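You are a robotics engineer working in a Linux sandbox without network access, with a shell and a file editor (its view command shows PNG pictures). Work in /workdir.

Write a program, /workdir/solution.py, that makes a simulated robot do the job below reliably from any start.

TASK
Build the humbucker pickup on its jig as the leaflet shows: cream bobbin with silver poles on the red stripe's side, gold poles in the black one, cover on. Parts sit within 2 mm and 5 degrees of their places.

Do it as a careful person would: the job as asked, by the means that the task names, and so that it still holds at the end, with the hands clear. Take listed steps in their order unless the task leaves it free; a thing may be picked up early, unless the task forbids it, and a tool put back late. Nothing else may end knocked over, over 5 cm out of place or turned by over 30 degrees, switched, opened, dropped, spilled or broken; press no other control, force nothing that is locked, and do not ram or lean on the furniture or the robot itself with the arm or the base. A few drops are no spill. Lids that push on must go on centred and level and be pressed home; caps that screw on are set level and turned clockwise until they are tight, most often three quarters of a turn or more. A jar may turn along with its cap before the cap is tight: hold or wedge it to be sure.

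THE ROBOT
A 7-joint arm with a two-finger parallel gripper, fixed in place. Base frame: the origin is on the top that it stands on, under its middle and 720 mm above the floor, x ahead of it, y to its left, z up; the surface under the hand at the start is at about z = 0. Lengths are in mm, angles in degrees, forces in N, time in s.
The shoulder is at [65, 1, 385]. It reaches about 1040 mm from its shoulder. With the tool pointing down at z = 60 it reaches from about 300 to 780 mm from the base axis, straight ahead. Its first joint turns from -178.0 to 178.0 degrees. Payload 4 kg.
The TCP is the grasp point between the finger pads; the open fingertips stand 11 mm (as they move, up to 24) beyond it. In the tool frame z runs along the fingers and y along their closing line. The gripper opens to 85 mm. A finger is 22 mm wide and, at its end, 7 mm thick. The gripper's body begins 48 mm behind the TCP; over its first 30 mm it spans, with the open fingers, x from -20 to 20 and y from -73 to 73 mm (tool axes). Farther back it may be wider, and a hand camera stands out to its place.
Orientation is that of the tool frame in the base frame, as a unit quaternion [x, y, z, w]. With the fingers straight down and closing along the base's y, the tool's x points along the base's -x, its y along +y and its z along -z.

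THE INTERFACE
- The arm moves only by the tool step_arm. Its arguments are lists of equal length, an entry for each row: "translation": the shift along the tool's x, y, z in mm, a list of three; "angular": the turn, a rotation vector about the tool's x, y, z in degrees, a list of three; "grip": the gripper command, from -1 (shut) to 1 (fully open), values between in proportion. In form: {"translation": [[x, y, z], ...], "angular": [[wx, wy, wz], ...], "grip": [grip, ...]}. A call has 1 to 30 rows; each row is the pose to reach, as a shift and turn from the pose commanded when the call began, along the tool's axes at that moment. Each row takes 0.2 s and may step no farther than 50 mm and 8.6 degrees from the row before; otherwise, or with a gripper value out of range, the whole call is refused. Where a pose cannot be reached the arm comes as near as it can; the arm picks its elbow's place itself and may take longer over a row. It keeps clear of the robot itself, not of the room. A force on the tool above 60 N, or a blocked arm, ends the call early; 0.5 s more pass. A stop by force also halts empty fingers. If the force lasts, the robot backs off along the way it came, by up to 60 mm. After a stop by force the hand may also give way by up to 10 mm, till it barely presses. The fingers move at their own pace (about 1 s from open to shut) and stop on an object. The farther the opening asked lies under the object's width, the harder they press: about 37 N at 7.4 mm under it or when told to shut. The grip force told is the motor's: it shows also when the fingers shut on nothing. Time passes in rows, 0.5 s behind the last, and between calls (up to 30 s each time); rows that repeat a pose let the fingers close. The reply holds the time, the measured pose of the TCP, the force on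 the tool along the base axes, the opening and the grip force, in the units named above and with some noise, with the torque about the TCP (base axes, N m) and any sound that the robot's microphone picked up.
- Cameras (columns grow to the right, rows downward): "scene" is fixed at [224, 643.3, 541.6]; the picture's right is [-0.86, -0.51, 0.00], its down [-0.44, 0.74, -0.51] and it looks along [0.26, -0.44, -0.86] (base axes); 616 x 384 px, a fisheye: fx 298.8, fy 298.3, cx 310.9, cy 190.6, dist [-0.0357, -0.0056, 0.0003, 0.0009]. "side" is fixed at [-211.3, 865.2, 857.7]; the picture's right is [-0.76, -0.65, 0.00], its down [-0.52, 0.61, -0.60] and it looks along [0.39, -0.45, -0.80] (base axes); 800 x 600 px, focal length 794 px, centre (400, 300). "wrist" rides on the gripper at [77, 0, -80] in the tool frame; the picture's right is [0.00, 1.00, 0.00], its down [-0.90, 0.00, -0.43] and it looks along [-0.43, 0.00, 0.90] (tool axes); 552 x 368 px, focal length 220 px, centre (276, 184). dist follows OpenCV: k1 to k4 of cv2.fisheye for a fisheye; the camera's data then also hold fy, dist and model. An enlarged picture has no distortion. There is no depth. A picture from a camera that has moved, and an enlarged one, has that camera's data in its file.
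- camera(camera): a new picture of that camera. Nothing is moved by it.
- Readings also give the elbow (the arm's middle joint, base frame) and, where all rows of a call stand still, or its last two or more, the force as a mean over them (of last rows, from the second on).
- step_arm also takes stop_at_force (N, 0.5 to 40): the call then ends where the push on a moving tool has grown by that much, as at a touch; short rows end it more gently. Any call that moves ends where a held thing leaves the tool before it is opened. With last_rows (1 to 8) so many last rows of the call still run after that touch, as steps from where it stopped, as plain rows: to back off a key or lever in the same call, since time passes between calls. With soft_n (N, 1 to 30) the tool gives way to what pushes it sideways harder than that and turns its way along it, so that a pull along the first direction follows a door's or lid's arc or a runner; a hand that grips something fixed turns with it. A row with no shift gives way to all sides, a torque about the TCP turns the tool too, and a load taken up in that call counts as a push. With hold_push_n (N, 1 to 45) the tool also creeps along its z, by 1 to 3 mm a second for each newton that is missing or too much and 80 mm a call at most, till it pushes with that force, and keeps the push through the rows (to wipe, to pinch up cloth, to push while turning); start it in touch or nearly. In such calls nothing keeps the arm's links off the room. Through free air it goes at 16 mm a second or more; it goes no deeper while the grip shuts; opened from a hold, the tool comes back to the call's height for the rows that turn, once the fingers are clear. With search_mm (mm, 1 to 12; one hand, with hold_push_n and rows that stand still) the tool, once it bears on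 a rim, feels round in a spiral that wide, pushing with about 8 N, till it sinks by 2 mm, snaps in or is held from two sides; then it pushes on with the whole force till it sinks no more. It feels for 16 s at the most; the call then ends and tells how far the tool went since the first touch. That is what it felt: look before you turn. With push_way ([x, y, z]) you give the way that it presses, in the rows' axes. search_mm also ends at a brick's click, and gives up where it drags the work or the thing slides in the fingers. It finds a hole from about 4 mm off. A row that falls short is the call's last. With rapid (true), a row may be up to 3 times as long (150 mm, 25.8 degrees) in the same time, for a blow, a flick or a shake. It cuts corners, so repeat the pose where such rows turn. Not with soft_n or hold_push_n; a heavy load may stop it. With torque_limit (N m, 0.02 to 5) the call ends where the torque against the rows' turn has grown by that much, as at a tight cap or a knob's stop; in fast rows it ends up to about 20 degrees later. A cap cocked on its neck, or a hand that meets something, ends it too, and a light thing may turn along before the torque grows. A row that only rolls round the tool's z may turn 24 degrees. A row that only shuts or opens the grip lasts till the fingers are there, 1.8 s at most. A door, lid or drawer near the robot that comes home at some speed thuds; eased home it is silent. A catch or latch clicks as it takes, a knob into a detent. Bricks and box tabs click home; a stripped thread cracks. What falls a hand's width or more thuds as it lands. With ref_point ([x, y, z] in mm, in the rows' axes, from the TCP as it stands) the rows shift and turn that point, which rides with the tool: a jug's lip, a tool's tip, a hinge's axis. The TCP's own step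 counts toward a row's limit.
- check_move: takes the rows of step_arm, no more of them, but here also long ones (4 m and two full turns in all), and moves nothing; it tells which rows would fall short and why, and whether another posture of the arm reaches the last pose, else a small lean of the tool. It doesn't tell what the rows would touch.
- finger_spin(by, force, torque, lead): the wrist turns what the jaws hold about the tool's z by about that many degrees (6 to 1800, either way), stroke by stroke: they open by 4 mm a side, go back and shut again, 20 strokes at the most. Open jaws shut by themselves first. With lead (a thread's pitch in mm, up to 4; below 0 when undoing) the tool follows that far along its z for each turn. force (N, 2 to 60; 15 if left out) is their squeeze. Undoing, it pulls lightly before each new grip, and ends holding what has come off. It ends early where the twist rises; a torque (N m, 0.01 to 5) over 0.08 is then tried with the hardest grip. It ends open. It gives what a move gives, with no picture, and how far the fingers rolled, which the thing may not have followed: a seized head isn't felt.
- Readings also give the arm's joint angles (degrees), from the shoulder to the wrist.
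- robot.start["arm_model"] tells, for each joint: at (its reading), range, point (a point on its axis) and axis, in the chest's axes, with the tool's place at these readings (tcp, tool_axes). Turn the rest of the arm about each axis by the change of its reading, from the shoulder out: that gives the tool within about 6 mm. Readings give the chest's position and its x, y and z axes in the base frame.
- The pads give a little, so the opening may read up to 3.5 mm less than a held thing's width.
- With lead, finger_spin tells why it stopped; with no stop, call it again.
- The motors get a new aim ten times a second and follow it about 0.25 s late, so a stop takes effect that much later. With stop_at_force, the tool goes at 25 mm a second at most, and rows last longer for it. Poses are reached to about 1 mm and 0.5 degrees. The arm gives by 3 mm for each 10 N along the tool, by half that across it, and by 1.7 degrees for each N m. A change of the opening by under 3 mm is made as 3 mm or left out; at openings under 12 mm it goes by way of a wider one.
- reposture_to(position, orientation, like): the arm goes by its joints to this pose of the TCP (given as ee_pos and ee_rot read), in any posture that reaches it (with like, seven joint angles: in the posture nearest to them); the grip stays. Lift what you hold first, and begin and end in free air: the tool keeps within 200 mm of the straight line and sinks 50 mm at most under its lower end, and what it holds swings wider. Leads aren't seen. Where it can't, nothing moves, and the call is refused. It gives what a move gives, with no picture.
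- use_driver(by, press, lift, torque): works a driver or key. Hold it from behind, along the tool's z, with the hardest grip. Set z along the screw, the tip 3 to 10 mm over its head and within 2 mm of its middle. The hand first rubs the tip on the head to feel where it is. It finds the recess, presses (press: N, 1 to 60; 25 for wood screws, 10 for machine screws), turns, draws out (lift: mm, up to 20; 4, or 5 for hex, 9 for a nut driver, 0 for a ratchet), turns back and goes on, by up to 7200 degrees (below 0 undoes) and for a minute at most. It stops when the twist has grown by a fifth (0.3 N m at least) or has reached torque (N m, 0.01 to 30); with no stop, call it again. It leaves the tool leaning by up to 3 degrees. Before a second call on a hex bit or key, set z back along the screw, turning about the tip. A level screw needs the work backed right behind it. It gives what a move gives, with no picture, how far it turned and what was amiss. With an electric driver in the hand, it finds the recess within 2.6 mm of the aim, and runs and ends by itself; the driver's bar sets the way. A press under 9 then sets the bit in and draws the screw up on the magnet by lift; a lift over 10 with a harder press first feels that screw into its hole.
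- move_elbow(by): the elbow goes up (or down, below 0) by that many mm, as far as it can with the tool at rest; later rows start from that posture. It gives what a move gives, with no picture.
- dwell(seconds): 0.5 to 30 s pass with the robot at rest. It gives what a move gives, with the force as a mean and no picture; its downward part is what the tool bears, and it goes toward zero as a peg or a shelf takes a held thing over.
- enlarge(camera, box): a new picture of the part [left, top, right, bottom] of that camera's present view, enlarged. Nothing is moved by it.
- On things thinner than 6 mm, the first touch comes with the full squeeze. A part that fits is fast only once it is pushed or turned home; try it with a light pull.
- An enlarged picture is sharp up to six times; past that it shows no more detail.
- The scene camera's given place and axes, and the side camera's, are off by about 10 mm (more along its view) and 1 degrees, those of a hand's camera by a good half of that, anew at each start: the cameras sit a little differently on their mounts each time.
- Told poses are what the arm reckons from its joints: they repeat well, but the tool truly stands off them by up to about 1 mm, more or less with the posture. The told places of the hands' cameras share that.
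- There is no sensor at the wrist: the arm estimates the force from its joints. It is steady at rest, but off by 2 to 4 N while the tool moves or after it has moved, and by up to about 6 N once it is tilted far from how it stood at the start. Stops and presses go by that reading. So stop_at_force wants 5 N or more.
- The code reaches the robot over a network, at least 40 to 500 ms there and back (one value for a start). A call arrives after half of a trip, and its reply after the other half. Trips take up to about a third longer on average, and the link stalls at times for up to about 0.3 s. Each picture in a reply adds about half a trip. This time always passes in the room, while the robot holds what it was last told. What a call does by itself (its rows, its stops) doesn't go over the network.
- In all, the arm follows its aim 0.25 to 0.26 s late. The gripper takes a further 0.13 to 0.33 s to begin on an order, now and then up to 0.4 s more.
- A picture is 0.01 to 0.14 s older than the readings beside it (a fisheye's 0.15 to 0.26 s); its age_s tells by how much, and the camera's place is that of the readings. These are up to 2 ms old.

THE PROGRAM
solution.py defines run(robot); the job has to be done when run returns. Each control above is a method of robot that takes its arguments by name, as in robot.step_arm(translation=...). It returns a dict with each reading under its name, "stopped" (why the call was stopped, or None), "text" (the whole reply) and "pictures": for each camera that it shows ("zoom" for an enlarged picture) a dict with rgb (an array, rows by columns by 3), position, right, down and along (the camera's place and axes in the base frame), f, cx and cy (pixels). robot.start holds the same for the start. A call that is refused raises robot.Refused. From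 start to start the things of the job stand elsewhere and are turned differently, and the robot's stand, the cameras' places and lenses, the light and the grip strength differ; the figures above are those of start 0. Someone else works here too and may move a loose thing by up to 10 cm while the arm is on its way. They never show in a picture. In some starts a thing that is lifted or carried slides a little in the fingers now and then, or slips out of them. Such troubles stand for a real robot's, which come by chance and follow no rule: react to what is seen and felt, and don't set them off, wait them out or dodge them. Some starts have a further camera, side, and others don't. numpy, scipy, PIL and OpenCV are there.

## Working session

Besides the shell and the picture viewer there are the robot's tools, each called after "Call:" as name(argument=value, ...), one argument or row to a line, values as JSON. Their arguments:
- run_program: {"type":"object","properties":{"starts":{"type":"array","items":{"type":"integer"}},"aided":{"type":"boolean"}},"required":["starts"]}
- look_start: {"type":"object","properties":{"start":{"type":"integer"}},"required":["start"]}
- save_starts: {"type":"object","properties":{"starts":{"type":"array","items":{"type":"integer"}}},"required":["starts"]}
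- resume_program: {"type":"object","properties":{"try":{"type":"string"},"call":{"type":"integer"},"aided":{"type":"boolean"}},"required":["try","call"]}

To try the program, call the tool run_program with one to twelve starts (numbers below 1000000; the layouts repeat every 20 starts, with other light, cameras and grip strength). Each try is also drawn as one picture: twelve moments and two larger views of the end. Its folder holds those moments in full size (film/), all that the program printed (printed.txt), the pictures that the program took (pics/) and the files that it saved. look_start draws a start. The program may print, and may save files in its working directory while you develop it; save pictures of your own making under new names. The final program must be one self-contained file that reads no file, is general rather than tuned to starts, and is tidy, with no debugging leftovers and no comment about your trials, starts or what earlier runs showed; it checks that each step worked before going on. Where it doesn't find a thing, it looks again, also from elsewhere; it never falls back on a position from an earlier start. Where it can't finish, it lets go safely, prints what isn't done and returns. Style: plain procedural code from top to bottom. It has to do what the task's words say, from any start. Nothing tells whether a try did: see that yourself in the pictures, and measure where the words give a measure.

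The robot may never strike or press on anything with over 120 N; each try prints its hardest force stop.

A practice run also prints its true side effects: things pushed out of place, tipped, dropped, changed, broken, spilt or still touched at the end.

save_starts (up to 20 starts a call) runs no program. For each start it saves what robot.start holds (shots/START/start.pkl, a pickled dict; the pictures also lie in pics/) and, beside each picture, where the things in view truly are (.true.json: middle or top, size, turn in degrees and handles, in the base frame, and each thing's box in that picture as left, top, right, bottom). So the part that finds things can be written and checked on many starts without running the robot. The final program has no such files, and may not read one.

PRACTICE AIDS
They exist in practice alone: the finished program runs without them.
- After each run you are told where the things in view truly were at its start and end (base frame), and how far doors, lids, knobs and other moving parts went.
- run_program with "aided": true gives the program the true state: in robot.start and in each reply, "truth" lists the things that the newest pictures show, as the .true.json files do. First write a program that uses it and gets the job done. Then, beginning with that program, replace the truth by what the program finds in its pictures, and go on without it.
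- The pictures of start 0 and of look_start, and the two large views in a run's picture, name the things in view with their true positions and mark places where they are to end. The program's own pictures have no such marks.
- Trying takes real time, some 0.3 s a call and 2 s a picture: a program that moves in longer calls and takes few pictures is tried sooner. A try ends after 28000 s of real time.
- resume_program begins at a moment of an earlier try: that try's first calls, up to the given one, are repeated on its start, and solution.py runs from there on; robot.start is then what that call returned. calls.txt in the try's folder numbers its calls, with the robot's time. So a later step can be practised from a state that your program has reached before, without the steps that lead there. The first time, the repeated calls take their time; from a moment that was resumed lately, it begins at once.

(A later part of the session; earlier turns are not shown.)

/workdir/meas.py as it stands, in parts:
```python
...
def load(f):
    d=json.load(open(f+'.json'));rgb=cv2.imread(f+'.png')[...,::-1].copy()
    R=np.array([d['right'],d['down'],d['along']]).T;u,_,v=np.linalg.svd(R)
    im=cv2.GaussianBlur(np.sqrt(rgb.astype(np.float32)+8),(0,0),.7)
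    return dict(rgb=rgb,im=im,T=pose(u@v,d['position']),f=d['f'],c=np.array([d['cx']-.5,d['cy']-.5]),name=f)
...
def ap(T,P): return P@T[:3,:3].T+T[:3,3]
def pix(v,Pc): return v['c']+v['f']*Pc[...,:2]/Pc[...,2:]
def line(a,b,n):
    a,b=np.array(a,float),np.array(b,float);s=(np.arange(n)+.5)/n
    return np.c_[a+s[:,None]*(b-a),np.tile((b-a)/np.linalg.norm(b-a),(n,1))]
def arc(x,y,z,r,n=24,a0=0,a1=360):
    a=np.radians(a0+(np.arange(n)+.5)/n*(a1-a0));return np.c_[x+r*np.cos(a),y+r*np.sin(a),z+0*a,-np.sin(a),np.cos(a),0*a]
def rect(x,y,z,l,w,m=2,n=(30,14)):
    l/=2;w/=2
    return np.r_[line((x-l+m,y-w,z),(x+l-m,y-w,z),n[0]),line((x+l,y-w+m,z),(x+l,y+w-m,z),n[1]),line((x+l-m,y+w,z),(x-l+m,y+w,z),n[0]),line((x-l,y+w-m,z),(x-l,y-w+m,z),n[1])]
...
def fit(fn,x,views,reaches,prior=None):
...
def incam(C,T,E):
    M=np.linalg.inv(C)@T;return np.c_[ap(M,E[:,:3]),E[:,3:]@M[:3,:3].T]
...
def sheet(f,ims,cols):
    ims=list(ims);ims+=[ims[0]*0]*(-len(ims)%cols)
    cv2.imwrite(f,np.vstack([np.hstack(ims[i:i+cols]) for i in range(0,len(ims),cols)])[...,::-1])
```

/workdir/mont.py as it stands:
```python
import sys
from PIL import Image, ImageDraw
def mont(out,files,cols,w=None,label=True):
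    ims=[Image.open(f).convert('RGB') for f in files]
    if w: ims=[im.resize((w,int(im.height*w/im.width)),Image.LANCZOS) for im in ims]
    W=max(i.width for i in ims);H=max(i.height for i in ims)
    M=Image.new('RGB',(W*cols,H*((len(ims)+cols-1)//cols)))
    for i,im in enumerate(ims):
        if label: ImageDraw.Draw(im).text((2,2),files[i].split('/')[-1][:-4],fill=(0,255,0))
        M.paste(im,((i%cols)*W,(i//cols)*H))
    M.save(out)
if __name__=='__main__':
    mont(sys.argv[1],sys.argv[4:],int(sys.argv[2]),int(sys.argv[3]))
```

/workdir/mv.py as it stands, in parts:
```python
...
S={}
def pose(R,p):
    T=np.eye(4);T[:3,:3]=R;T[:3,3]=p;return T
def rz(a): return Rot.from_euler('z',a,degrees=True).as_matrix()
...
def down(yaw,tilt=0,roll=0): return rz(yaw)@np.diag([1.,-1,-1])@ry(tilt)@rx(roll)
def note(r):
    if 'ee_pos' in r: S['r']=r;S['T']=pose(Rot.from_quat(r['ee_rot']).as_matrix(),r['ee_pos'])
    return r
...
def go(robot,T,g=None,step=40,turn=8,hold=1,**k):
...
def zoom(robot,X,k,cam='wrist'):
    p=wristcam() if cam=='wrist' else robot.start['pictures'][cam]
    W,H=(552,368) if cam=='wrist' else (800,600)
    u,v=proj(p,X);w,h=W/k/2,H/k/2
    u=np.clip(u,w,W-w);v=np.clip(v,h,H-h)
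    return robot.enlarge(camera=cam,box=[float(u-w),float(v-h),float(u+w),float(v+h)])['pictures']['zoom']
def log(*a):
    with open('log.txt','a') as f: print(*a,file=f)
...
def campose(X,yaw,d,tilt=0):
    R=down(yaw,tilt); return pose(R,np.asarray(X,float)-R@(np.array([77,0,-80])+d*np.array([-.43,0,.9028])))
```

View /workdir/pics/a.png

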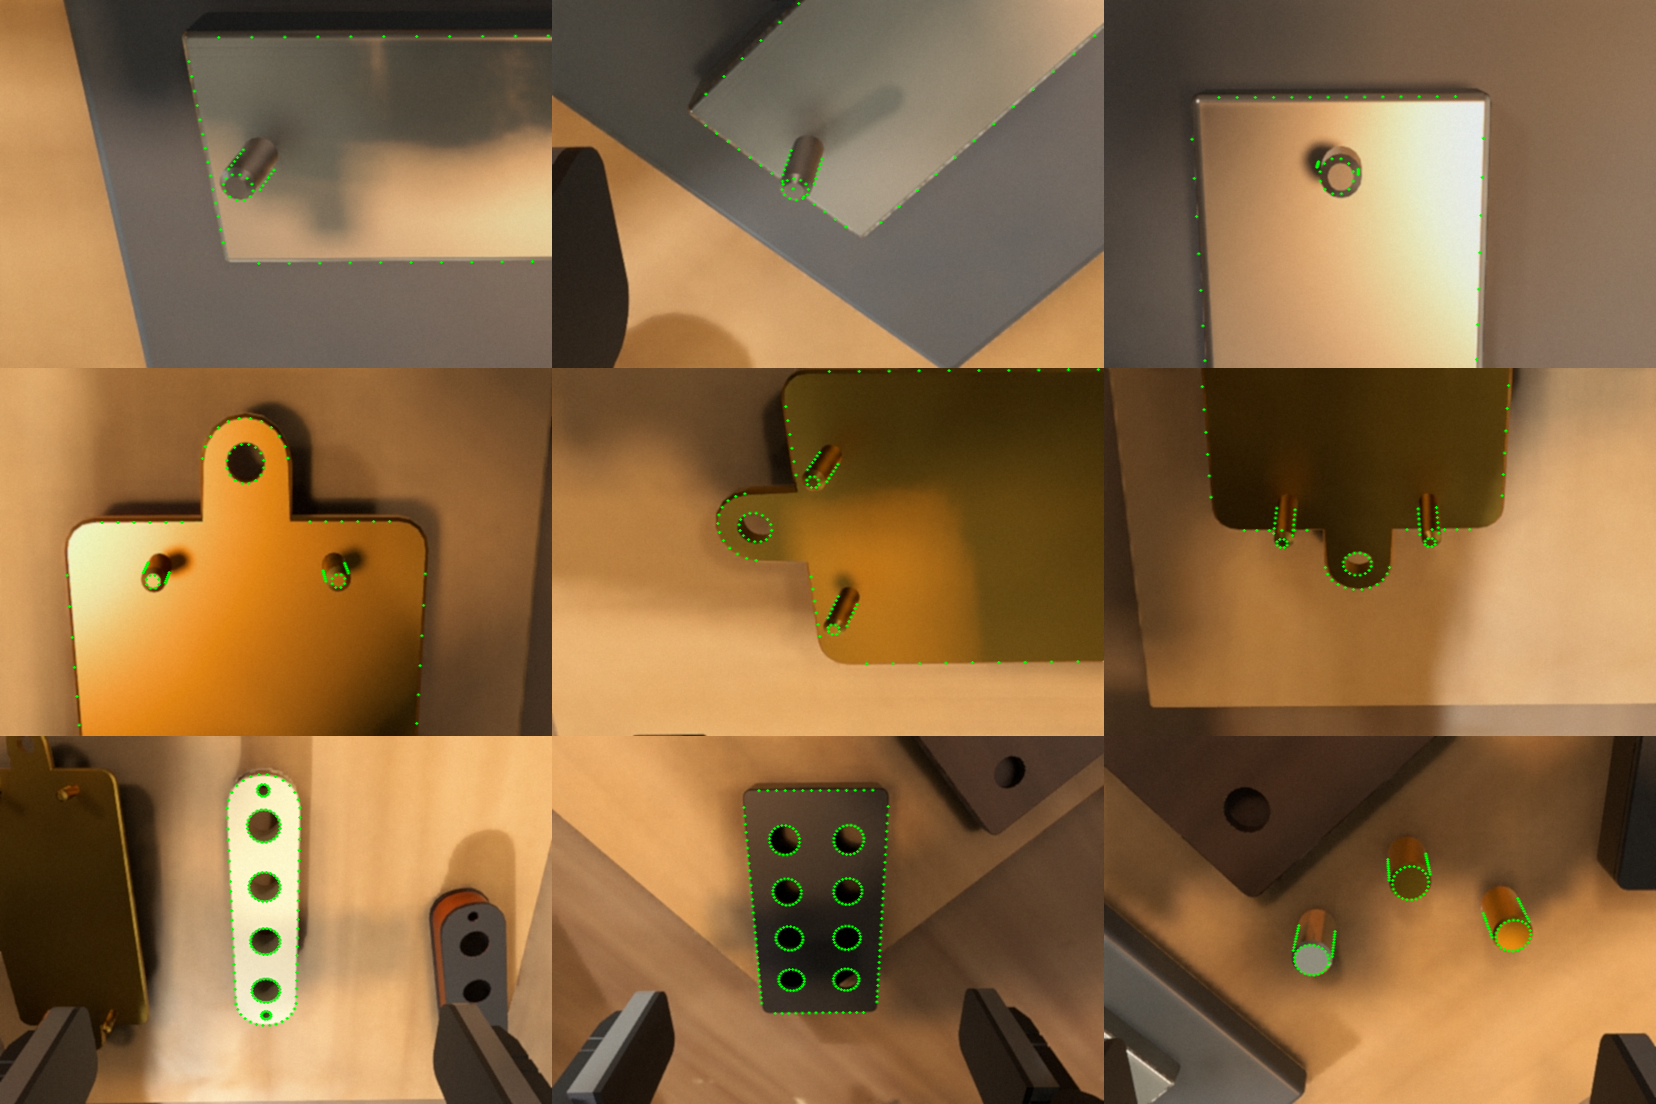

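```bash
cd /workdir
cat mv.py > solution.py; cat >> solution.py <<'E'
def run(robot):
    note(robot.start);S['g']=-.5
    go(robot,pose(down(180),[0,438,260]))
    rng=np.random.default_rng(0);out=[]
    go(robot,pose(down(180),[150,470,120]))
    go(robot,pose(down(270),[180,470,100]))
    for mode in ('plain','slow','force','soft','big'):
        for i in range(12):
            a=np.array(S['r']['ee_pos']+S['r']['ee_rot'])
            j=np.r_[rng.uniform(-1.5,1.5,2),0]
            seq=[]
            def st(t,**k):
                r=note(robot.step_arm(translation=np.array(t,float).tolist(),angular=[[0,0,0]]*len(t),grip=[S['g']]*len(t),**k));seq.append(r['ee_pos']+r['ee_rot'])
            st([j,j])
            if mode=='plain': st([[0,0,3]]*2)
            if mode=='slow': st([[0,0,.5*k] for k in (1,2,3,4,5,6,6)])
            if mode=='force': st([[0,0,.5*k] for k in (1,2,3,4,5,6,6)],stop_at_force=8)
            if mode=='soft': st([[0,0,.5*k] for k in (1,2,3,4,5,6,6)],soft_n=5)
            if mode=='big': st([[0,0,3*k/2] for k in (1,2,2)],stop_at_force=8)
            st([np.r_[-j[:2],-3]]*2)
            out.append((mode,j,seq))
    pickle.dump(out,open('out.pkl','wb'))
E
```

```text
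(no output)
```

Call:
run_program(
  starts=[0],
)

```text
start 0: the program ran to its end; ended at 229 s after 183 calls; force stops 0; side effects: none; picture: runs/005_start0/film.png
truly, at the start (base frame, mm): brass baseplate middle [130.0, 305.0, 25.0], turned -90.0 degrees; wound cream bobbin middle [195.0, 305.0, 16.0], turned -90.0 degrees; wound black bobbin middle [270.0, 266.0, 16.0], turned 102.0 degrees; silver pole piece middle [117.0, 699.0, 23.0], turned -90.0 degrees; silver pole piece middle [193.0, 579.0, 19.0], turned 45.0 degrees; silver pole piece middle [100.0, 534.0, 19.0], turned 59.0 degrees; silver pole piece middle [85.0, 611.0, 10.0], turned 101.0 degrees; gold pole piece middle [194.0, 609.0, 19.0], turned 103.0 degrees; gold pole piece middle [220.0, 618.0, 19.0], turned 8.0 degrees; gold pole piece middle [73.0, 370.0, 10.0], turned -168.0 degrees; gold pole piece middle [78.0, 322.0, 10.0], turned 28.0 degrees; black pickup cover middle [241.0, 692.0, 17.0], turned -132.0 degrees; pickup jig middle [180.0, 470.0, 24.0], turned -90.0 degrees; pickup parts board middle [190.0, 470.0, 9.0], turned -90.0 degrees
truly, at the end (base frame, mm): brass baseplate middle [130.0, 305.0, 25.0], turned -90.0 degrees; wound cream bobbin middle [195.0, 305.0, 16.0], turned -90.0 degrees; wound black bobbin middle [270.0, 266.0, 16.0], turned 102.0 degrees; silver pole piece middle [117.0, 699.0, 23.0], turned -90.0 degrees; silver pole piece middle [193.0, 579.0, 19.0], turned 45.0 degrees; silver pole piece middle [100.0, 534.0, 19.0], turned 59.0 degrees; silver pole piece middle [85.0, 611.0, 10.0], turned 101.0 degrees; gold pole piece middle [194.0, 609.0, 19.0], turned 103.0 degrees; gold pole piece middle [220.0, 618.0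, 19.0], turned 8.0 degrees; gold pole piece middle [73.0, 370.0, 10.0], turned -168.0 degrees; gold pole piece middle [78.0, 322.0, 10.0], turned 28.0 degrees; black pickup cover middle [241.0, 692.0, 17.0], turned -132.0 degrees; pickup jig middle [180.0, 470.0, 24.0], turned -90.0 degrees; pickup parts board middle [190.0, 470.0, 9.0], turned -90.0 degrees; pickup leaflet middle [450.0, 399.0, 133.0], turned -80.0 degrees
```

```bash
cd /workdir; R=$(ls -d runs/* | tail -1); python3 - $R <<'E'
import pickle,sys,numpy as np
np.set_printoptions(precision=2,suppress=True,linewidth=200)
o=pickle.load(open(sys.argv[1]+'/out.pkl','rb'))
for m in ('plain','slow','force','soft','big'):
    J=np.array([j for a,j,s in o if a==m]);Q=np.array([s for a,j,s in o if a==m])
    Jw=np.c_[-J[:,1],-J[:,0],0*J[:,0]]
    e1=Q[:,0,:3]-Jw-[180,470,100];e2=Q[:,1,:3]-Jw-[180,470,97];e3=Q[:,2,:3]-[180,470,100]
    print(m,'jog',e1.mean(0),e1.std(0),'down',e2.mean(0),e2.std(0),'diff',(e2-e1).std(0),'back',e3.mean(0),e3.std(0))
    print(' ',e1[:,0],e2[:,0]);print(' ',e1[:,1],e2[:,1]); print('  quat diff',((Q[:,1,3:]-Q[:,0,3:])*1000).std(0),(Q[:,1,3:]*1000).std(0))
E
```

```text
plain jog [-0.11 -0.25 -0.33] [0.29 0.38 0.26] down [-0.11 -0.32 -0.56] [0.19 0.22 0.24] diff [0.27 0.26 0.24] back [ 0.   -0.06 -0.3 ] [0.2  0.22 0.28]
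  [-0.39 -0.05  0.24 -0.51  0.11  0.21  0.1   0.33 -0.48 -0.43 -0.23 -0.16] [-0.29  0.15 -0.26 -0.31  0.11  0.21 -0.1  -0.27 -0.18 -0.33 -0.13  0.04]
  [-0.59 -0.48  0.14 -0.78  0.03 -0.15  0.27 -0.31  0.29 -0.8  -0.62  0.01] [-0.19 -0.48 -0.16 -0.58 -0.07 -0.15  0.07 -0.61 -0.31 -0.6  -0.52 -0.19]
  quat diff [0.   0.43 0.   0.  ] [0. 0. 0. 0.]
slow jog [-0.38 -0.05 -0.4 ] [0.29 0.16 0.24] down [-0.28 -0.27 -0.4 ] [0.17 0.2  0.41] diff [0.33 0.23 0.54] back [-0.03 -0.17 -0.33] [0.28 0.28 0.24]
  [-0.45 -0.36 -0.35 -0.13 -0.34 -0.97 -0.13 -0.03 -0.93 -0.09 -0.33 -0.43] [-0.55 -0.56 -0.35 -0.33 -0.04 -0.07 -0.23 -0.13 -0.33 -0.09 -0.43 -0.23]
  [-0.05 -0.11 -0.24  0.17  0.11  0.18 -0.34 -0.1  -0.19 -0.02  0.07 -0.12] [-0.45 -0.31 -0.14 -0.03 -0.29 -0.62 -0.54 -0.1  -0.29 -0.32  0.07 -0.22]
  quat diff [0.   0.28 0.   0.  ] [0.   0.28 0.   0.  ]
force jog [-0.24 -0.28 -0.33] [0.26 0.38 0.27] down [-0.15 -0.33 -0.38] [0.26 0.22 0.38] diff [0.28 0.33 0.54] back [-0.12 -0.04 -0.22] [0.17 0.36 0.26]
  [ 0.1  -0.48 -0.42  0.15 -0.21 -0.74 -0.2  -0.36  0.12 -0.37 -0.28 -0.12] [ 0.2  -0.48 -0.22 -0.55  0.09 -0.54  0.1  -0.26 -0.08 -0.27  0.02  0.18]
  [ 0.15 -0.14 -0.47 -0.39 -0.45  0.09  0.41 -0.83  0.1  -0.4  -0.8  -0.61] [-0.15 -0.44 -0.37  0.11 -0.25 -0.21 -0.29 -0.43 -0.1  -0.5  -0.6  -0.71]
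  quat diff [0.   0.49 0.   0.  ] [0.   0.28 0.   0.  ]
soft jog [-0.19 -0.23 -0.38] [0.36 0.31 0.28] down [-0.17 -0.3  -0.2 ] [0.18 0.23 0.28] diff [0.3  0.29 0.45] back [-0.27 -0.15 -0.35] [0.27 0.27 0.3 ]
  [-0.34 -0.22 -0.71 -0.22 -0.51  0.36  0.4  -0.4  -0.61 -0.1   0.29 -0.23] [-0.24 -0.12 -0.51 -0.22 -0.11 -0.24 -0.2  -0.2  -0.31 -0.1   0.29 -0.13]
  [-0.18 -0.5   0.06 -0.45  0.47 -0.51 -0.16 -0.07 -0.16 -0.82 -0.16 -0.26] [-0.48 -0.2  -0.34 -0.45 -0.13 -0.01 -0.16 -0.37 -0.06 -0.92 -0.26 -0.26]
  quat diff [0.   0.37 0.28 0.  ] [0.   0.37 0.28 0.  ]
big jog [-0.29 -0.23 -0.2 ] [0.23 0.25 0.18] down [-0.11 -0.33 -0.36] [0.2  0.13 0.28] diff [0.16 0.2  0.36] back [-0.11 -0.03 -0.15] [0.24 0.38 0.23]
  [ 0.22 -0.73 -0.2  -0.13 -0.38 -0.01 -0.5  -0.41 -0.35 -0.26 -0.4  -0.3 ] [ 0.22 -0.33 -0.2   0.07  0.02  0.19 -0.1  -0.41 -0.35 -0.06 -0.1  -0.2 ]
  [-0.45  0.07 -0.26 -0.29 -0.3  -0.17 -0.18  0.34 -0.14 -0.63 -0.21 -0.58] [-0.25 -0.33 -0.56 -0.39 -0.3  -0.37 -0.38  0.04 -0.34 -0.43 -0.31 -0.38]
  quat diff [0.28 0.37 0.   0.  ] [0. 0. 0. 0.]
```

```bash
cd /workdir
cat > mv2.py <<'E'
def se3(x): return pose(Rot.from_rotvec(x[3:6],degrees=True).as_matrix(),x[:3])
def v6(T): return np.r_[T[:3,3],Rot.from_matrix(T[:3,:3]).as_rotvec(degrees=True)]
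def mv(robot,T=None,g=None,step=40,turn=8,hold=1,**k):
    if 'aim' not in S: S['aim']=S['T'];S['n']=1
    if g is not None: S['g']=g/42.5-1
    if T is None: T=S['aim']
    while True:
        d=v6(np.linalg.inv(S['aim'])@T)
        n=int(max(1,np.ceil(np.linalg.norm(d[:3])/step),np.ceil(np.linalg.norm(d[3:])/turn)))
        f=np.r_[np.arange(1,n+1)/n,np.ones(hold)];more=len(f)>30;f=f[:30]
        r=note(robot.step_arm(translation=np.outer(f,d[:3]).tolist(),angular=np.outer(f,d[3:]).tolist(),grip=[S['g']]*len(f),**k))
        S['aim']=S['aim']@se3(f[-1]*d)
        if r['stopped'] or 'hold_push_n' in k: S['aim']=S['T'];S['n']=1;break
        S['n']+=1
        if abs(r['force'][2])<5: S['aim']=S['aim']@se3(max(.15,1/S['n'])*v6(np.linalg.inv(S['aim'])@S['T']))
        if not more: break
    log('mv',T[:3,3].round(1),'err',(S['T'][:3,3]-T[:3,3]).round(1),'F',r['force'],'w',r['grip_width'],r['gripper_force'],'t',r['clock'],(r['stopped'] or '')[:150],k or '',[l for l in r['text'].split('\n') if l.split(':')[0] not in('clock','ee_pos','ee_rot','force','moment','grip_width','gripper_force','joint angles','elbow','chest position','chest axes',"joints allow a turn about the tool's z of")][bool(r['stopped']):])
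    return r
def tip(w): return np.interp(w,[0,10,21,46,65,85],[24.1,24.2,24,21.5,17.7,11])
E
cat mv.py mv2.py > solution.py; cat >> solution.py <<'E'
def held(robot,k=2.2):
    zoom(robot,(S['T']@[15 if k<3 else 0,0,24,1])[:3],k)
def put(robot,src,yaw,ztop,w,depth,dst,dyaw,dtop,free,wopen):
    z=lambda top: top-depth+tip(w)
    mv(robot,pose(down(yaw),[*src,100]),g=w+12)
    mv(robot,pose(down(yaw),[*src,z(ztop)]),step=15)
    mv(robot,g=max(0,w-8),hold=4)
    mv(robot,pose(down(yaw),[*src,100]),step=15)
    mv(robot,pose(down(dyaw),[*dst,100]))
    mv(robot,pose(down(dyaw),[*dst,z(dtop)+free+3]),step=15)
    held(robot,1.7 if w>12 else 5)
    r=mv(robot,pose(down(dyaw),[*dst,z(dtop)+(0 if depth>5 else 5)-.5]),step=1,stop_at_force=8)
    if S['T'][2,3]>z(dtop)+(1.5 if depth>5 else 6):
        mv(robot,hold_push_n=10,search_mm=3)
    held(robot,1.7 if w>12 else 5)
    mv(robot,g=w+wopen,hold=4)
    T=S['aim'].copy();T[2,3]=100;mv(robot,T,step=15)
    zoom(robot,[180,470,45],6,'side')
def run(robot):
    note(robot.start);S['g']=1
    mv(robot,pose(down(180),[0,438,260]))
    mv(robot,pose(down(270),[130,400,160]))
    J=np.array([179.92,469.86]);at=lambda x,y:J+[y,-x]
    put(robot,(130.07,304.77),270,21,46,6,J,270,32.4,9,8)
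    put(robot,(195.07,304.9),270,23,21,8,at(0,-11.15),270,46.5,10,6)
    put(robot,(270,266),282,23,21,4.5,at(0,11.15),270,46.5,10,6)
    put(robot,(193,579),270,28,9.6,6,at(28.8,-11.15),270,51.5,15,6)
    put(robot,(194,609),180,28,9.6,6,at(28.8,11.15),270,51.5,15,6)
    put(robot,(220,618.1),270,28,9.6,6,at(9.6,11.15)+[.8,0],270,51.5,15,6)
    put(robot,(100,534),270,28,9.6,6,at(9.6,-11.15)+[0,1.5],270,51.5,15,6)
    put(robot,(241,691.9),228,25,48.3,9,J,270,48.5,20,8)
E
```

```text
(no output)
```

Call:
run_program(
  starts=[0],
)

```text
start 0: the program ran to its end; ended at 155 s after 98 calls; force stops 0; side effects: none; picture: runs/006_start0/film.png
truly, at the start (base frame, mm): brass baseplate middle [130.0, 305.0, 25.0], turned -90.0 degrees; wound cream bobbin middle [195.0, 305.0, 16.0], turned -90.0 degrees; wound black bobbin middle [270.0, 266.0, 16.0], turned 102.0 degrees; silver pole piece middle [117.0, 699.0, 23.0], turned -90.0 degrees; silver pole piece middle [193.0, 579.0, 19.0], turned 45.0 degrees; silver pole piece middle [100.0, 534.0, 19.0], turned 59.0 degrees; silver pole piece middle [85.0, 611.0, 10.0], turned 101.0 degrees; gold pole piece middle [194.0, 609.0, 19.0], turned 103.0 degrees; gold pole piece middle [220.0, 618.0, 19.0], turned 8.0 degrees; gold pole piece middle [73.0, 370.0, 10.0], turned -168.0 degrees; gold pole piece middle [78.0, 322.0, 10.0], turned 28.0 degrees; black pickup cover middle [241.0, 692.0, 17.0], turned -132.0 degrees; pickup jig middle [180.0, 470.0, 24.0], turned -90.0 degrees; pickup parts board middle [190.0, 470.0, 9.0], turned -90.0 degrees
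truly, at the end (base frame, mm): brass baseplate middle [180.0, 470.0, 36.0], turned -90.0 degrees; wound cream bobbin middle [169.0, 470.0, 39.0], turned -90.0 degrees; wound black bobbin middle [192.0, 470.0, 39.0], turned 90.0 degrees; silver pole piece middle [117.0, 699.0, 23.0], turned -90.0 degrees; silver pole piece middle [169.0, 442.0, 42.0], turned 45.0 degrees; silver pole piece middle [169.0, 460.0, 42.0], turned 59.0 degrees; silver pole piece middle [85.0, 611.0, 10.0], turned 101.0 degrees; gold pole piece middle [191.0, 441.0, 42.0], turned -166.0 degrees; gold pole piece middle [191.0, 461.0, 42.0], turned 11.0 degrees; gold pole piece middle [73.0, 370.0, 10.0], turned -168.0 degrees; gold pole piece middle [78.0, 322.0, 10.0], turned 28.0 degrees; black pickup cover middle [180.0, 470.0, 41.0], turned -90.0 degrees; pickup jig middle [180.0, 470.0, 24.0], turned -90.0 degrees; pickup parts board middle [190.0, 470.0, 9.0], turned -90.0 degrees; pickup leaflet middle [450.0, 399.0, 133.0], turned -80.0 degrees
```

```bash
cd /workdir; R=$(ls -d runs/* | tail -1); grep -E -A1 "stop_at|hold_push" $R/log.txt | cut -c1-330;  python3 mont.py pics/a.png 6 330 $R/pics/*zoom.png
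```

```text
mv [179.9 469.9  47.4] err [0.1 0.  0.3] F [1.5, -0.7, 0.4] w 45.6 35.9 t 18.8  {'stop_at_force': 8} []
mv [179.9 469.9  47.4] err [0.1 0.  0.3] F [0.9, -0.7, 1.5] w 54.7 0.1 t 21.0   ['mean force: [0.98, -0.65, 1.25]']
--
mv [168.8 469.9  62. ] err [0.2 0.1 0.3] F [-0.8, 0.9, 2.1] w 20.7 36.0 t 37.3  {'stop_at_force': 8} []
mv [168.8 469.9  62. ] err [0.2 0.1 0.2] F [-0.7, 0.9, 2.1] w 27.2 0.1 t 39.5   ['mean force: [-0.72, 0.85, 2.09]']
--
mv [191.1 469.9  70.5] err [ 0.3 -0.2 -0.4] F [0.6, -0.2, 1.2] w 20.7 36.8 t 54.5  {'stop_at_force': 8} []
mv [191.1 469.8  70.4] err [ 0.3 -0.1 -0.3] F [0.5, -0.1, 1.6] w 27.2 0.0 t 56.6   ['mean force: [0.57, -0.18, 1.61]']
--
mv [168.8 441.1  69.2] err [0.  0.4 0.8] F [0.7, -0.8, 4.7] w 9.1 37.1 t 72.5  {'stop_at_force': 8} []
mv [168.8 441.1  69.3] err [-0.1  0.5  0.6] F [0.3, -0.6, 5.0] w 16.0 0.1 t 74.7   ['mean force: [0.43, -0.72, 4.82]']
--
mv [191.1 441.1  69.2] err [0.3 0.1 0.7] F [0.8, -1.6, 5.7] w 9.1 37.0 t 93.9  {'stop_at_force': 8} []
mv [191.1 441.1  69.2] err [0.7 0.2 0.6] F [1.3, -1.2, 6.4] w 16.0 0.0 t 96.0   ['mean force: [1.11, -1.26, 6.19]']
--
mv [191.9 460.3  69.2] err [0.1 0.4 0.7] F [0.6, -0.4, 3.6] w 9.1 36.4 t 112.5  {'stop_at_force': 8} []
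mv [191.9 460.3  69.3] err [0.5 0.4 0.6] F [1.3, -0.4, 4.3] w 16.0 0.3 t 114.6   ['mean force: [1.16, -0.55, 4.33]']
--
mv [168.8 461.8  69.2] err [0.5 0.1 0.9] F [0.6, -1.7, 4.0] w 9.7 37.2 t 130.3  {'stop_at_force': 8} []
mv [168.8 461.8  69.3] err [0.7 0.1 0.7] F [0.8, -1.4, 4.1] w 16.0 0.5 t 132.5   ['mean force: [0.78, -1.42, 4.14]']
--
mv [179.9 469.9  60. ] err [0.5 0.4 1. ] F [0.5, -0.7, 4.7] w 48.5 36.0 t 151.6  {'stop_at_force': 8} []
mv [180.  469.9  60.2] err [ 0.3  0.2 -0.7] F [0.0, -1.0, 2.4] w 56.8 0.1 t 153.7   ['mean force: [0.19, -1.0, 2.84]']
```

View /workdir/pics/a.png

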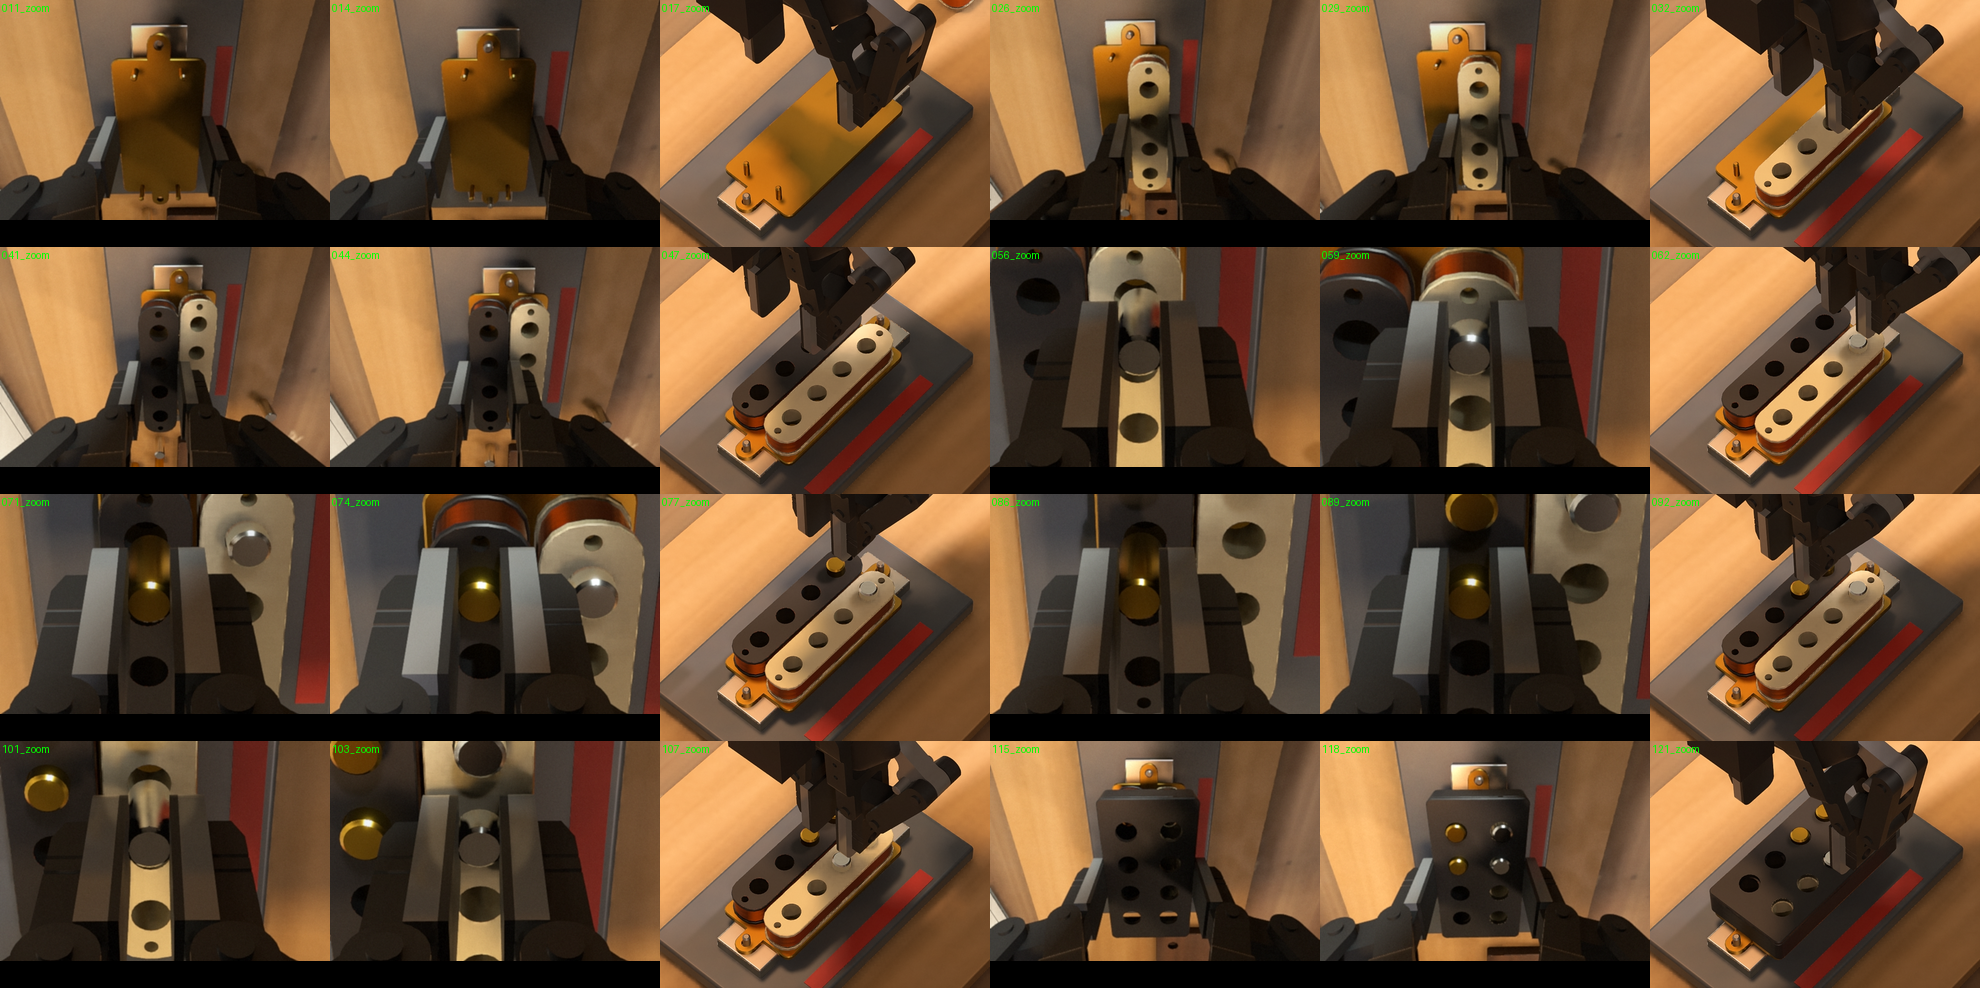

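```bash
cd /workdir
python3 - <<'E'
import json,glob
seen=set()
for f in glob.glob('shots/*/pics/*true.json'):
    for t in json.load(open(f))['things']:
        if t['name'] not in seen or ('leaflet' in t['name'] and len(seen)<13): seen.add(t['name']);print({k:v for k,v in t.items() if k in('name','size','foot_top_z','tilt')})
E
cat mv.py mv2.py > solution.py; cat >> solution.py <<'E'
def facing(p,axis):
    return None
def run(robot):
    note(robot.start);S['g']=1
    mv(robot,pose(down(180),[0,438,260]))
    mv(robot,pose(down(180),[170,450,200]));robot.camera(camera='wrist')
    mv(robot,pose(down(180),[230,350,200]));robot.camera(camera='wrist')
    mv(robot,pose(down(180),[230,550,200]));robot.camera(camera='wrist')
    for yaw in (180,135,225):
        mv(robot,campose([135,645,18],yaw,190),hold=2);zoom(robot,[135,645,18],1.7)
    mv(robot,pose(down(180),[0,600,200]))
    c=robot.start['pictures']['side']
    a=c['along'];r=c['right'];d=c['down']
    P=np.array([0,600,200.])
    for w in (85,30,10):
        for R in ((np.array([r,a,np.cross(r,a)]).T,np.array([-a,r,np.cross(-a,r)]).T)):
            if w==30 and R[:,0]@r>.9: continue
            R=R if R[2,2]<0 else R@np.diag([1,-1,-1])
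            R=Rot.from_matrix(down(np.degrees(np.arctan2(R[1,0],R[0,0])) if abs(R[2,0])<.1 else np.degrees(np.arctan2(-a[1],-a[0])))).as_matrix()
            mv(robot,pose(R,P),g=w,hold=4);zoom(robot,P+[0,0,75],2.2,'side')
    mv(robot,pose(down(180),[100,470,100]),g=0)
    mv(robot,pose(down(180),[115,470,38]),step=15)
    mv(robot,pose(down(180),[134,470,38]),step=1,stop_at_force=14)
    mv(robot,pose(down(180),[115,470,38]),step=15)
    mv(robot,pose(down(180),[115,470,138]))
E
```

```text
{'name': 'brass baseplate', 'size': [113.0, 46.0, 13.0], 'tilt': 0, 'foot_top_z': [18.0, 31.0]}
{'name': 'wound cream bobbin', 'size': [86.0, 21.0, 14.0], 'tilt': 0, 'foot_top_z': [9.0, 23.0]}
{'name': 'wound black bobbin', 'size': [86.0, 21.0, 14.0], 'tilt': 0, 'foot_top_z': [9.0, 23.0]}
{'name': 'silver pole piece', 'size': [10.0, 10.0, 19.0], 'tilt': 0, 'foot_top_z': [13.0, 32.0]}
{'name': 'gold pole piece', 'size': [10.0, 10.0, 19.0], 'tilt': 0, 'foot_top_z': [9.0, 28.0]}
{'name': 'black pickup cover', 'size': [91.0, 48.0, 16.0], 'tilt': 0, 'foot_top_z': [9.0, 25.0]}
{'name': 'pickup jig', 'size': [150.0, 90.0, 29.0], 'tilt': 0, 'foot_top_z': [9.0, 38.0]}
{'name': 'pickup parts board', 'size': [520.0, 200.0, 18.0], 'tilt': 0, 'foot_top_z': [0.0, 18.0]}
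{'name': 'pickup leaflet', 'size': [420.0, 193.0, 265.0], 'tilt': 0, 'foot_top_z': [0.0, 265.0]}
{'name': 'pickup leaflet', 'size': [420.0, 193.0, 265.0], 'tilt': 0, 'foot_top_z': [0.0, 265.0]}
{'name': 'pickup leaflet', 'size': [420.0, 193.0, 265.0], 'tilt': 0, 'foot_top_z': [0.0, 265.0]}
{'name': 'pickup leaflet', 'size': [420.0, 193.0, 265.0], 'tilt': 0, 'foot_top_z': [0.0, 265.0]}
{'name': 'blue flannel'}
{'name': 'pickup leaflet', 'size': [420.0, 193.0, 265.0], 'tilt': 0, 'foot_top_z': [0.0, 265.0]}
{'name': 'pickup leaflet', 'size': [420.0, 193.0, 265.0], 'tilt': 0, 'foot_top_z': [0.0, 265.0]}
{'name': 'pickup leaflet', 'size': [420.0, 193.0, 265.0], 'tilt': 0, 'foot_top_z': [0.0, 265.0]}
{'name': 'pickup leaflet', 'size': [420.0, 193.0, 265.0], 'tilt': 0, 'foot_top_z': [0.0, 265.0]}
{'name': 'pickup leaflet', 'size': [420.0, 193.0, 265.0], 'tilt': 0, 'foot_top_z': [0.0, 265.0]}
{'name': 'pickup leaflet', 'size': [420.0, 193.0, 265.0], 'tilt': 0, 'foot_top_z': [0.0, 265.0]}
{'name': 'pickup leaflet', 'size': [420.0, 193.0, 265.0], 'tilt': 0, 'foot_top_z': [0.0, 265.0]}
{'name': 'pickup leaflet', 'size': [420.0, 193.0, 265.0], 'tilt': 0, 'foot_top_z': [0.0, 265.0]}
{'name': 'pickup leaflet', 'size': [420.0, 193.0, 265.0], 'tilt': 0, 'foot_top_z': [0.0, 265.0]}
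{'name': 'pickup leaflet', 'size': [420.0, 193.0, 265.0], 'tilt': 0, 'foot_top_z': [0.0, 265.0]}
{'name': 'pickup leaflet', 'size': [420.0, 193.0, 265.0], 'tilt': 0, 'foot_top_z': [0.0, 265.0]}
{'name': 'pickup leaflet', 'size': [420.0, 193.0, 265.0], 'tilt': 0, 'foot_top_z': [0.0, 265.0]}
{'name': 'pickup leaflet', 'size': [420.0, 193.0, 265.0], 'tilt': 0, 'foot_top_z': [0.0, 265.0]}
{'name': 'pickup leaflet', 'size': [420.0, 193.0, 265.0], 'tilt': 0, 'foot_top_z': [0.0, 265.0]}
{'name': 'pickup leaflet', 'size': [420.0, 193.0, 265.0], 'tilt': 0, 'foot_top_z': [0.0, 265.0]}
{'name': 'pickup leaflet', 'size': [420.0, 193.0, 265.0], 'tilt': 0, 'foot_top_z': [0.0, 265.0]}
{'name': 'pickup leaflet', 'size': [420.0, 193.0, 265.0], 'tilt': 0, 'foot_top_z': [0.0, 265.0]}
{'name': 'pickup leaflet', 'size': [420.0, 193.0, 265.0], 'tilt': 0, 'foot_top_z': [0.0, 265.0]}
{'name': 'pickup leaflet', 'size': [420.0, 193.0, 265.0], 'tilt': 0, 'foot_top_z': [0.0, 265.0]}
{'name': 'pickup leaflet', 'size': [420.0, 193.0, 265.0], 'tilt': 0, 'foot_top_z': [0.0, 265.0]}
{'name': 'pickup leaflet', 'size': [420.0, 193.0, 265.0], 'tilt': 0, 'foot_top_z': [0.0, 265.0]}
{'name': 'pickup leaflet', 'size': [420.0, 193.0, 265.0], 'tilt': 0, 'foot_top_z': [0.0, 265.0]}
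{'name': 'pickup leaflet', 'size': [420.0, 193.0, 265.0], 'tilt': 0, 'foot_top_z': [0.0, 265.0]}
{'name': 'pickup leaflet', 'size': [420.0, 193.0, 265.0], 'tilt': 0, 'foot_top_z': [0.0, 265.0]}
{'name': 'pickup leaflet', 'size': [420.0, 193.0, 265.0], 'tilt': 0, 'foot_top_z': [0.0, 265.0]}
{'name': 'pickup leaflet', 'size': [420.0, 193.0, 265.0], 'tilt': 0, 'foot_top_z': [0.0, 265.0]}
{'name': 'pickup leaflet', 'size': [420.0, 193.0, 265.0], 'tilt': 0, 'foot_top_z': [0.0, 265.0]}
{'name': 'pickup leaflet', 'size': [420.0, 193.0, 265.0], 'tilt': 0, 'foot_top_z': [0.0, 265.0]}
{'name': 'pickup leaflet', 'size': [420.0, 193.0, 265.0], 'tilt': 0, 'foot_top_z': [0.0, 265.0]}
```

Call:
run_program(
  starts=[0],
)

```text
start 0: the program ran to its end; ended at 46 s after 29 calls; force stops 0; side effects: none; picture: runs/007_start0/film.png
truly, at the start (base frame, mm): brass baseplate middle [130.0, 305.0, 25.0], turned -90.0 degrees; wound cream bobbin middle [195.0, 305.0, 16.0], turned -90.0 degrees; wound black bobbin middle [270.0, 266.0, 16.0], turned 102.0 degrees; silver pole piece middle [117.0, 699.0, 23.0], turned -90.0 degrees; silver pole piece middle [193.0, 579.0, 19.0], turned 45.0 degrees; silver pole piece middle [100.0, 534.0, 19.0], turned 59.0 degrees; silver pole piece middle [85.0, 611.0, 10.0], turned 101.0 degrees; gold pole piece middle [194.0, 609.0, 19.0], turned 103.0 degrees; gold pole piece middle [220.0, 618.0, 19.0], turned 8.0 degrees; gold pole piece middle [73.0, 370.0, 10.0], turned -168.0 degrees; gold pole piece middle [78.0, 322.0, 10.0], turned 28.0 degrees; black pickup cover middle [241.0, 692.0, 17.0], turned -132.0 degrees; pickup jig middle [180.0, 470.0, 24.0], turned -90.0 degrees; pickup parts board middle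 [190.0, 470.0, 9.0], turned -90.0 degrees
truly, at the end (base frame, mm): brass baseplate middle [130.0, 305.0, 25.0], turned -90.0 degrees; wound cream bobbin middle [195.0, 305.0, 16.0], turned -90.0 degrees; wound black bobbin middle [270.0, 266.0, 16.0], turned 102.0 degrees; silver pole piece middle [117.0, 699.0, 23.0], turned -90.0 degrees; silver pole piece middle [193.0, 579.0, 19.0], turned 45.0 degrees; silver pole piece middle [100.0, 534.0, 19.0], turned 59.0 degrees; silver pole piece middle [85.0, 611.0, 10.0], turned 101.0 degrees; gold pole piece middle [194.0, 609.0, 19.0], turned 103.0 degrees; gold pole piece middle [220.0, 618.0, 19.0], turned 8.0 degrees; gold pole piece middle [73.0, 370.0, 10.0], turned -168.0 degrees; gold pole piece middle [78.0, 322.0, 10.0], turned 28.0 degrees; black pickup cover middle [241.0, 692.0, 17.0], turned -132.0 degrees; pickup jig middle [186.0, 470.0, 24.0], turned -90.0 degrees; pickup parts board middle [190.0, 470.0, 9.0], turned -90.0 degrees; pickup leaflet middle [450.0, 399.0, 133.0], turned -80.0 degrees
```

```bash
cd /workdir; R=$(ls -d runs/* | tail -1); tail -4 $R/log.txt | cut -c1-330; ls $R/pics/*.png | xargs -n1 basename | tr '\n' ' '; python3 mont.py pics/a.png 3 0 $(ls $R/pics/*zoom.png | tail -5 | sed -n '1p;2p;5p')
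```

```text
mv [115. 470.  38.] err [ 0.5 -0.3  0.1] F [-0.2, -0.1, 1.5] w 0.0 27.7 t 39.1   []
mv [134. 470.  38.] err [-3.9 -0.1  0.6] F [-6.3, -1.2, 2.0] w 0.0 27.0 t 43.7  {'stop_at_force': 14} []
mv [115. 470.  38.] err [ 0.9  0.1 -0.5] F [0.7, -1.2, 2.5] w 0.0 27.6 t 45.0   []
mv [115. 470. 138.] err [-0.1 -0.4  0. ] F [0.8, -0.9, 1.2] w 0.0 27.2 t 46.4   []
000_scene.png 000_side.png 000_wrist.png 003_wrist.png 005_wrist.png 008_wrist.png 010_zoom.png 013_zoom.png 015_zoom.png 019_zoom.png 022_zoom.png 024_zoom.png 027_zoom.png 029_zoom.png 
```

```bash
cd /workdir
cat > m3.py <<'E'
from meas import *
A='runs/007_start0/pics/'
H=se3(np.array([1.95,1.87,-6.75,-.19,.68,.26]))
W=pose(rz(-90),[179.92,469.86,0])
def ortho(v,z,x0,x1,y0,y1,s):
    X,Y=np.meshgrid(np.arange(x0,x1,s),np.arange(y1,y0,-s));P=np.stack([X,Y,X*0+z],-1)
    q=pix(v,ap(np.linalg.inv(v['T']@H)@W,P)).astype(np.float32)
    return cv2.remap(v['rgb'],q,None,cv2.INTER_CUBIC)
V=[load(A+f'{i:03d}_zoom') for i in (10,13,15)]
def fn(x,i):
    E=np.vstack([rect(x[0],x[1],x[2],x[3],x[4],5)]+[arc(x[0]+a*x[5],x[1]+b*x[6],x[2],x[7]) for a in(-1.5,-.5,.5,1.5) for b in(-.5,.5)])
    return incam(V[i]['T']@H,W,E)
print(fit(fn,[-175,-42,18,140,72,36,42,5.5],V,[3,2,2,1.5,1,1,.7]))
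# silhouettes of the hand with a tool-frame grid
import re
ims=[]
logs=[l for l in open('runs/007_start0/log.txt')]
for n,yaw,plane in ((19,None,'xz'),(22,None,'yz'),(29,None,'yz')):
    v=load(A+f'{n:03d}_zoom');a=v['T'][:3,2];r=v['T'][:3,0]
    yaw=np.degrees(np.arctan2(r[1],r[0])) if plane=='xz' else np.degrees(np.arctan2(-a[1],-a[0]))
    from mv import down
    T=pose(down(yaw),[0,600,200]);im=v['rgb'].copy();M=np.linalg.inv(v['T'])@T
    f=lambda u,z:tuple(pix(v,ap(M,np.array([u,0,z] if plane=='xz' else [0,u,z],float))).round().astype(int).tolist())
    for u in range(-100,121,20): cv2.line(im,f(u,40),f(u,-200),(0,255,0) if u else (255,0,0),1)
    for z in range(-200,41,20): cv2.line(im,f(-100,z),f(120,z),(0,255,0) if z else (255,0,0),1)
    ims.append(im[80:520,130:680])
sheet('pics/a.png',ims,3)
E
python3 m3.py
```

```text
rms 0.08179904317930133 inl 0.7252442620430939
[-175.19  -41.78   18.11  140.31   75.05   36.12   42.1     5.15]
```

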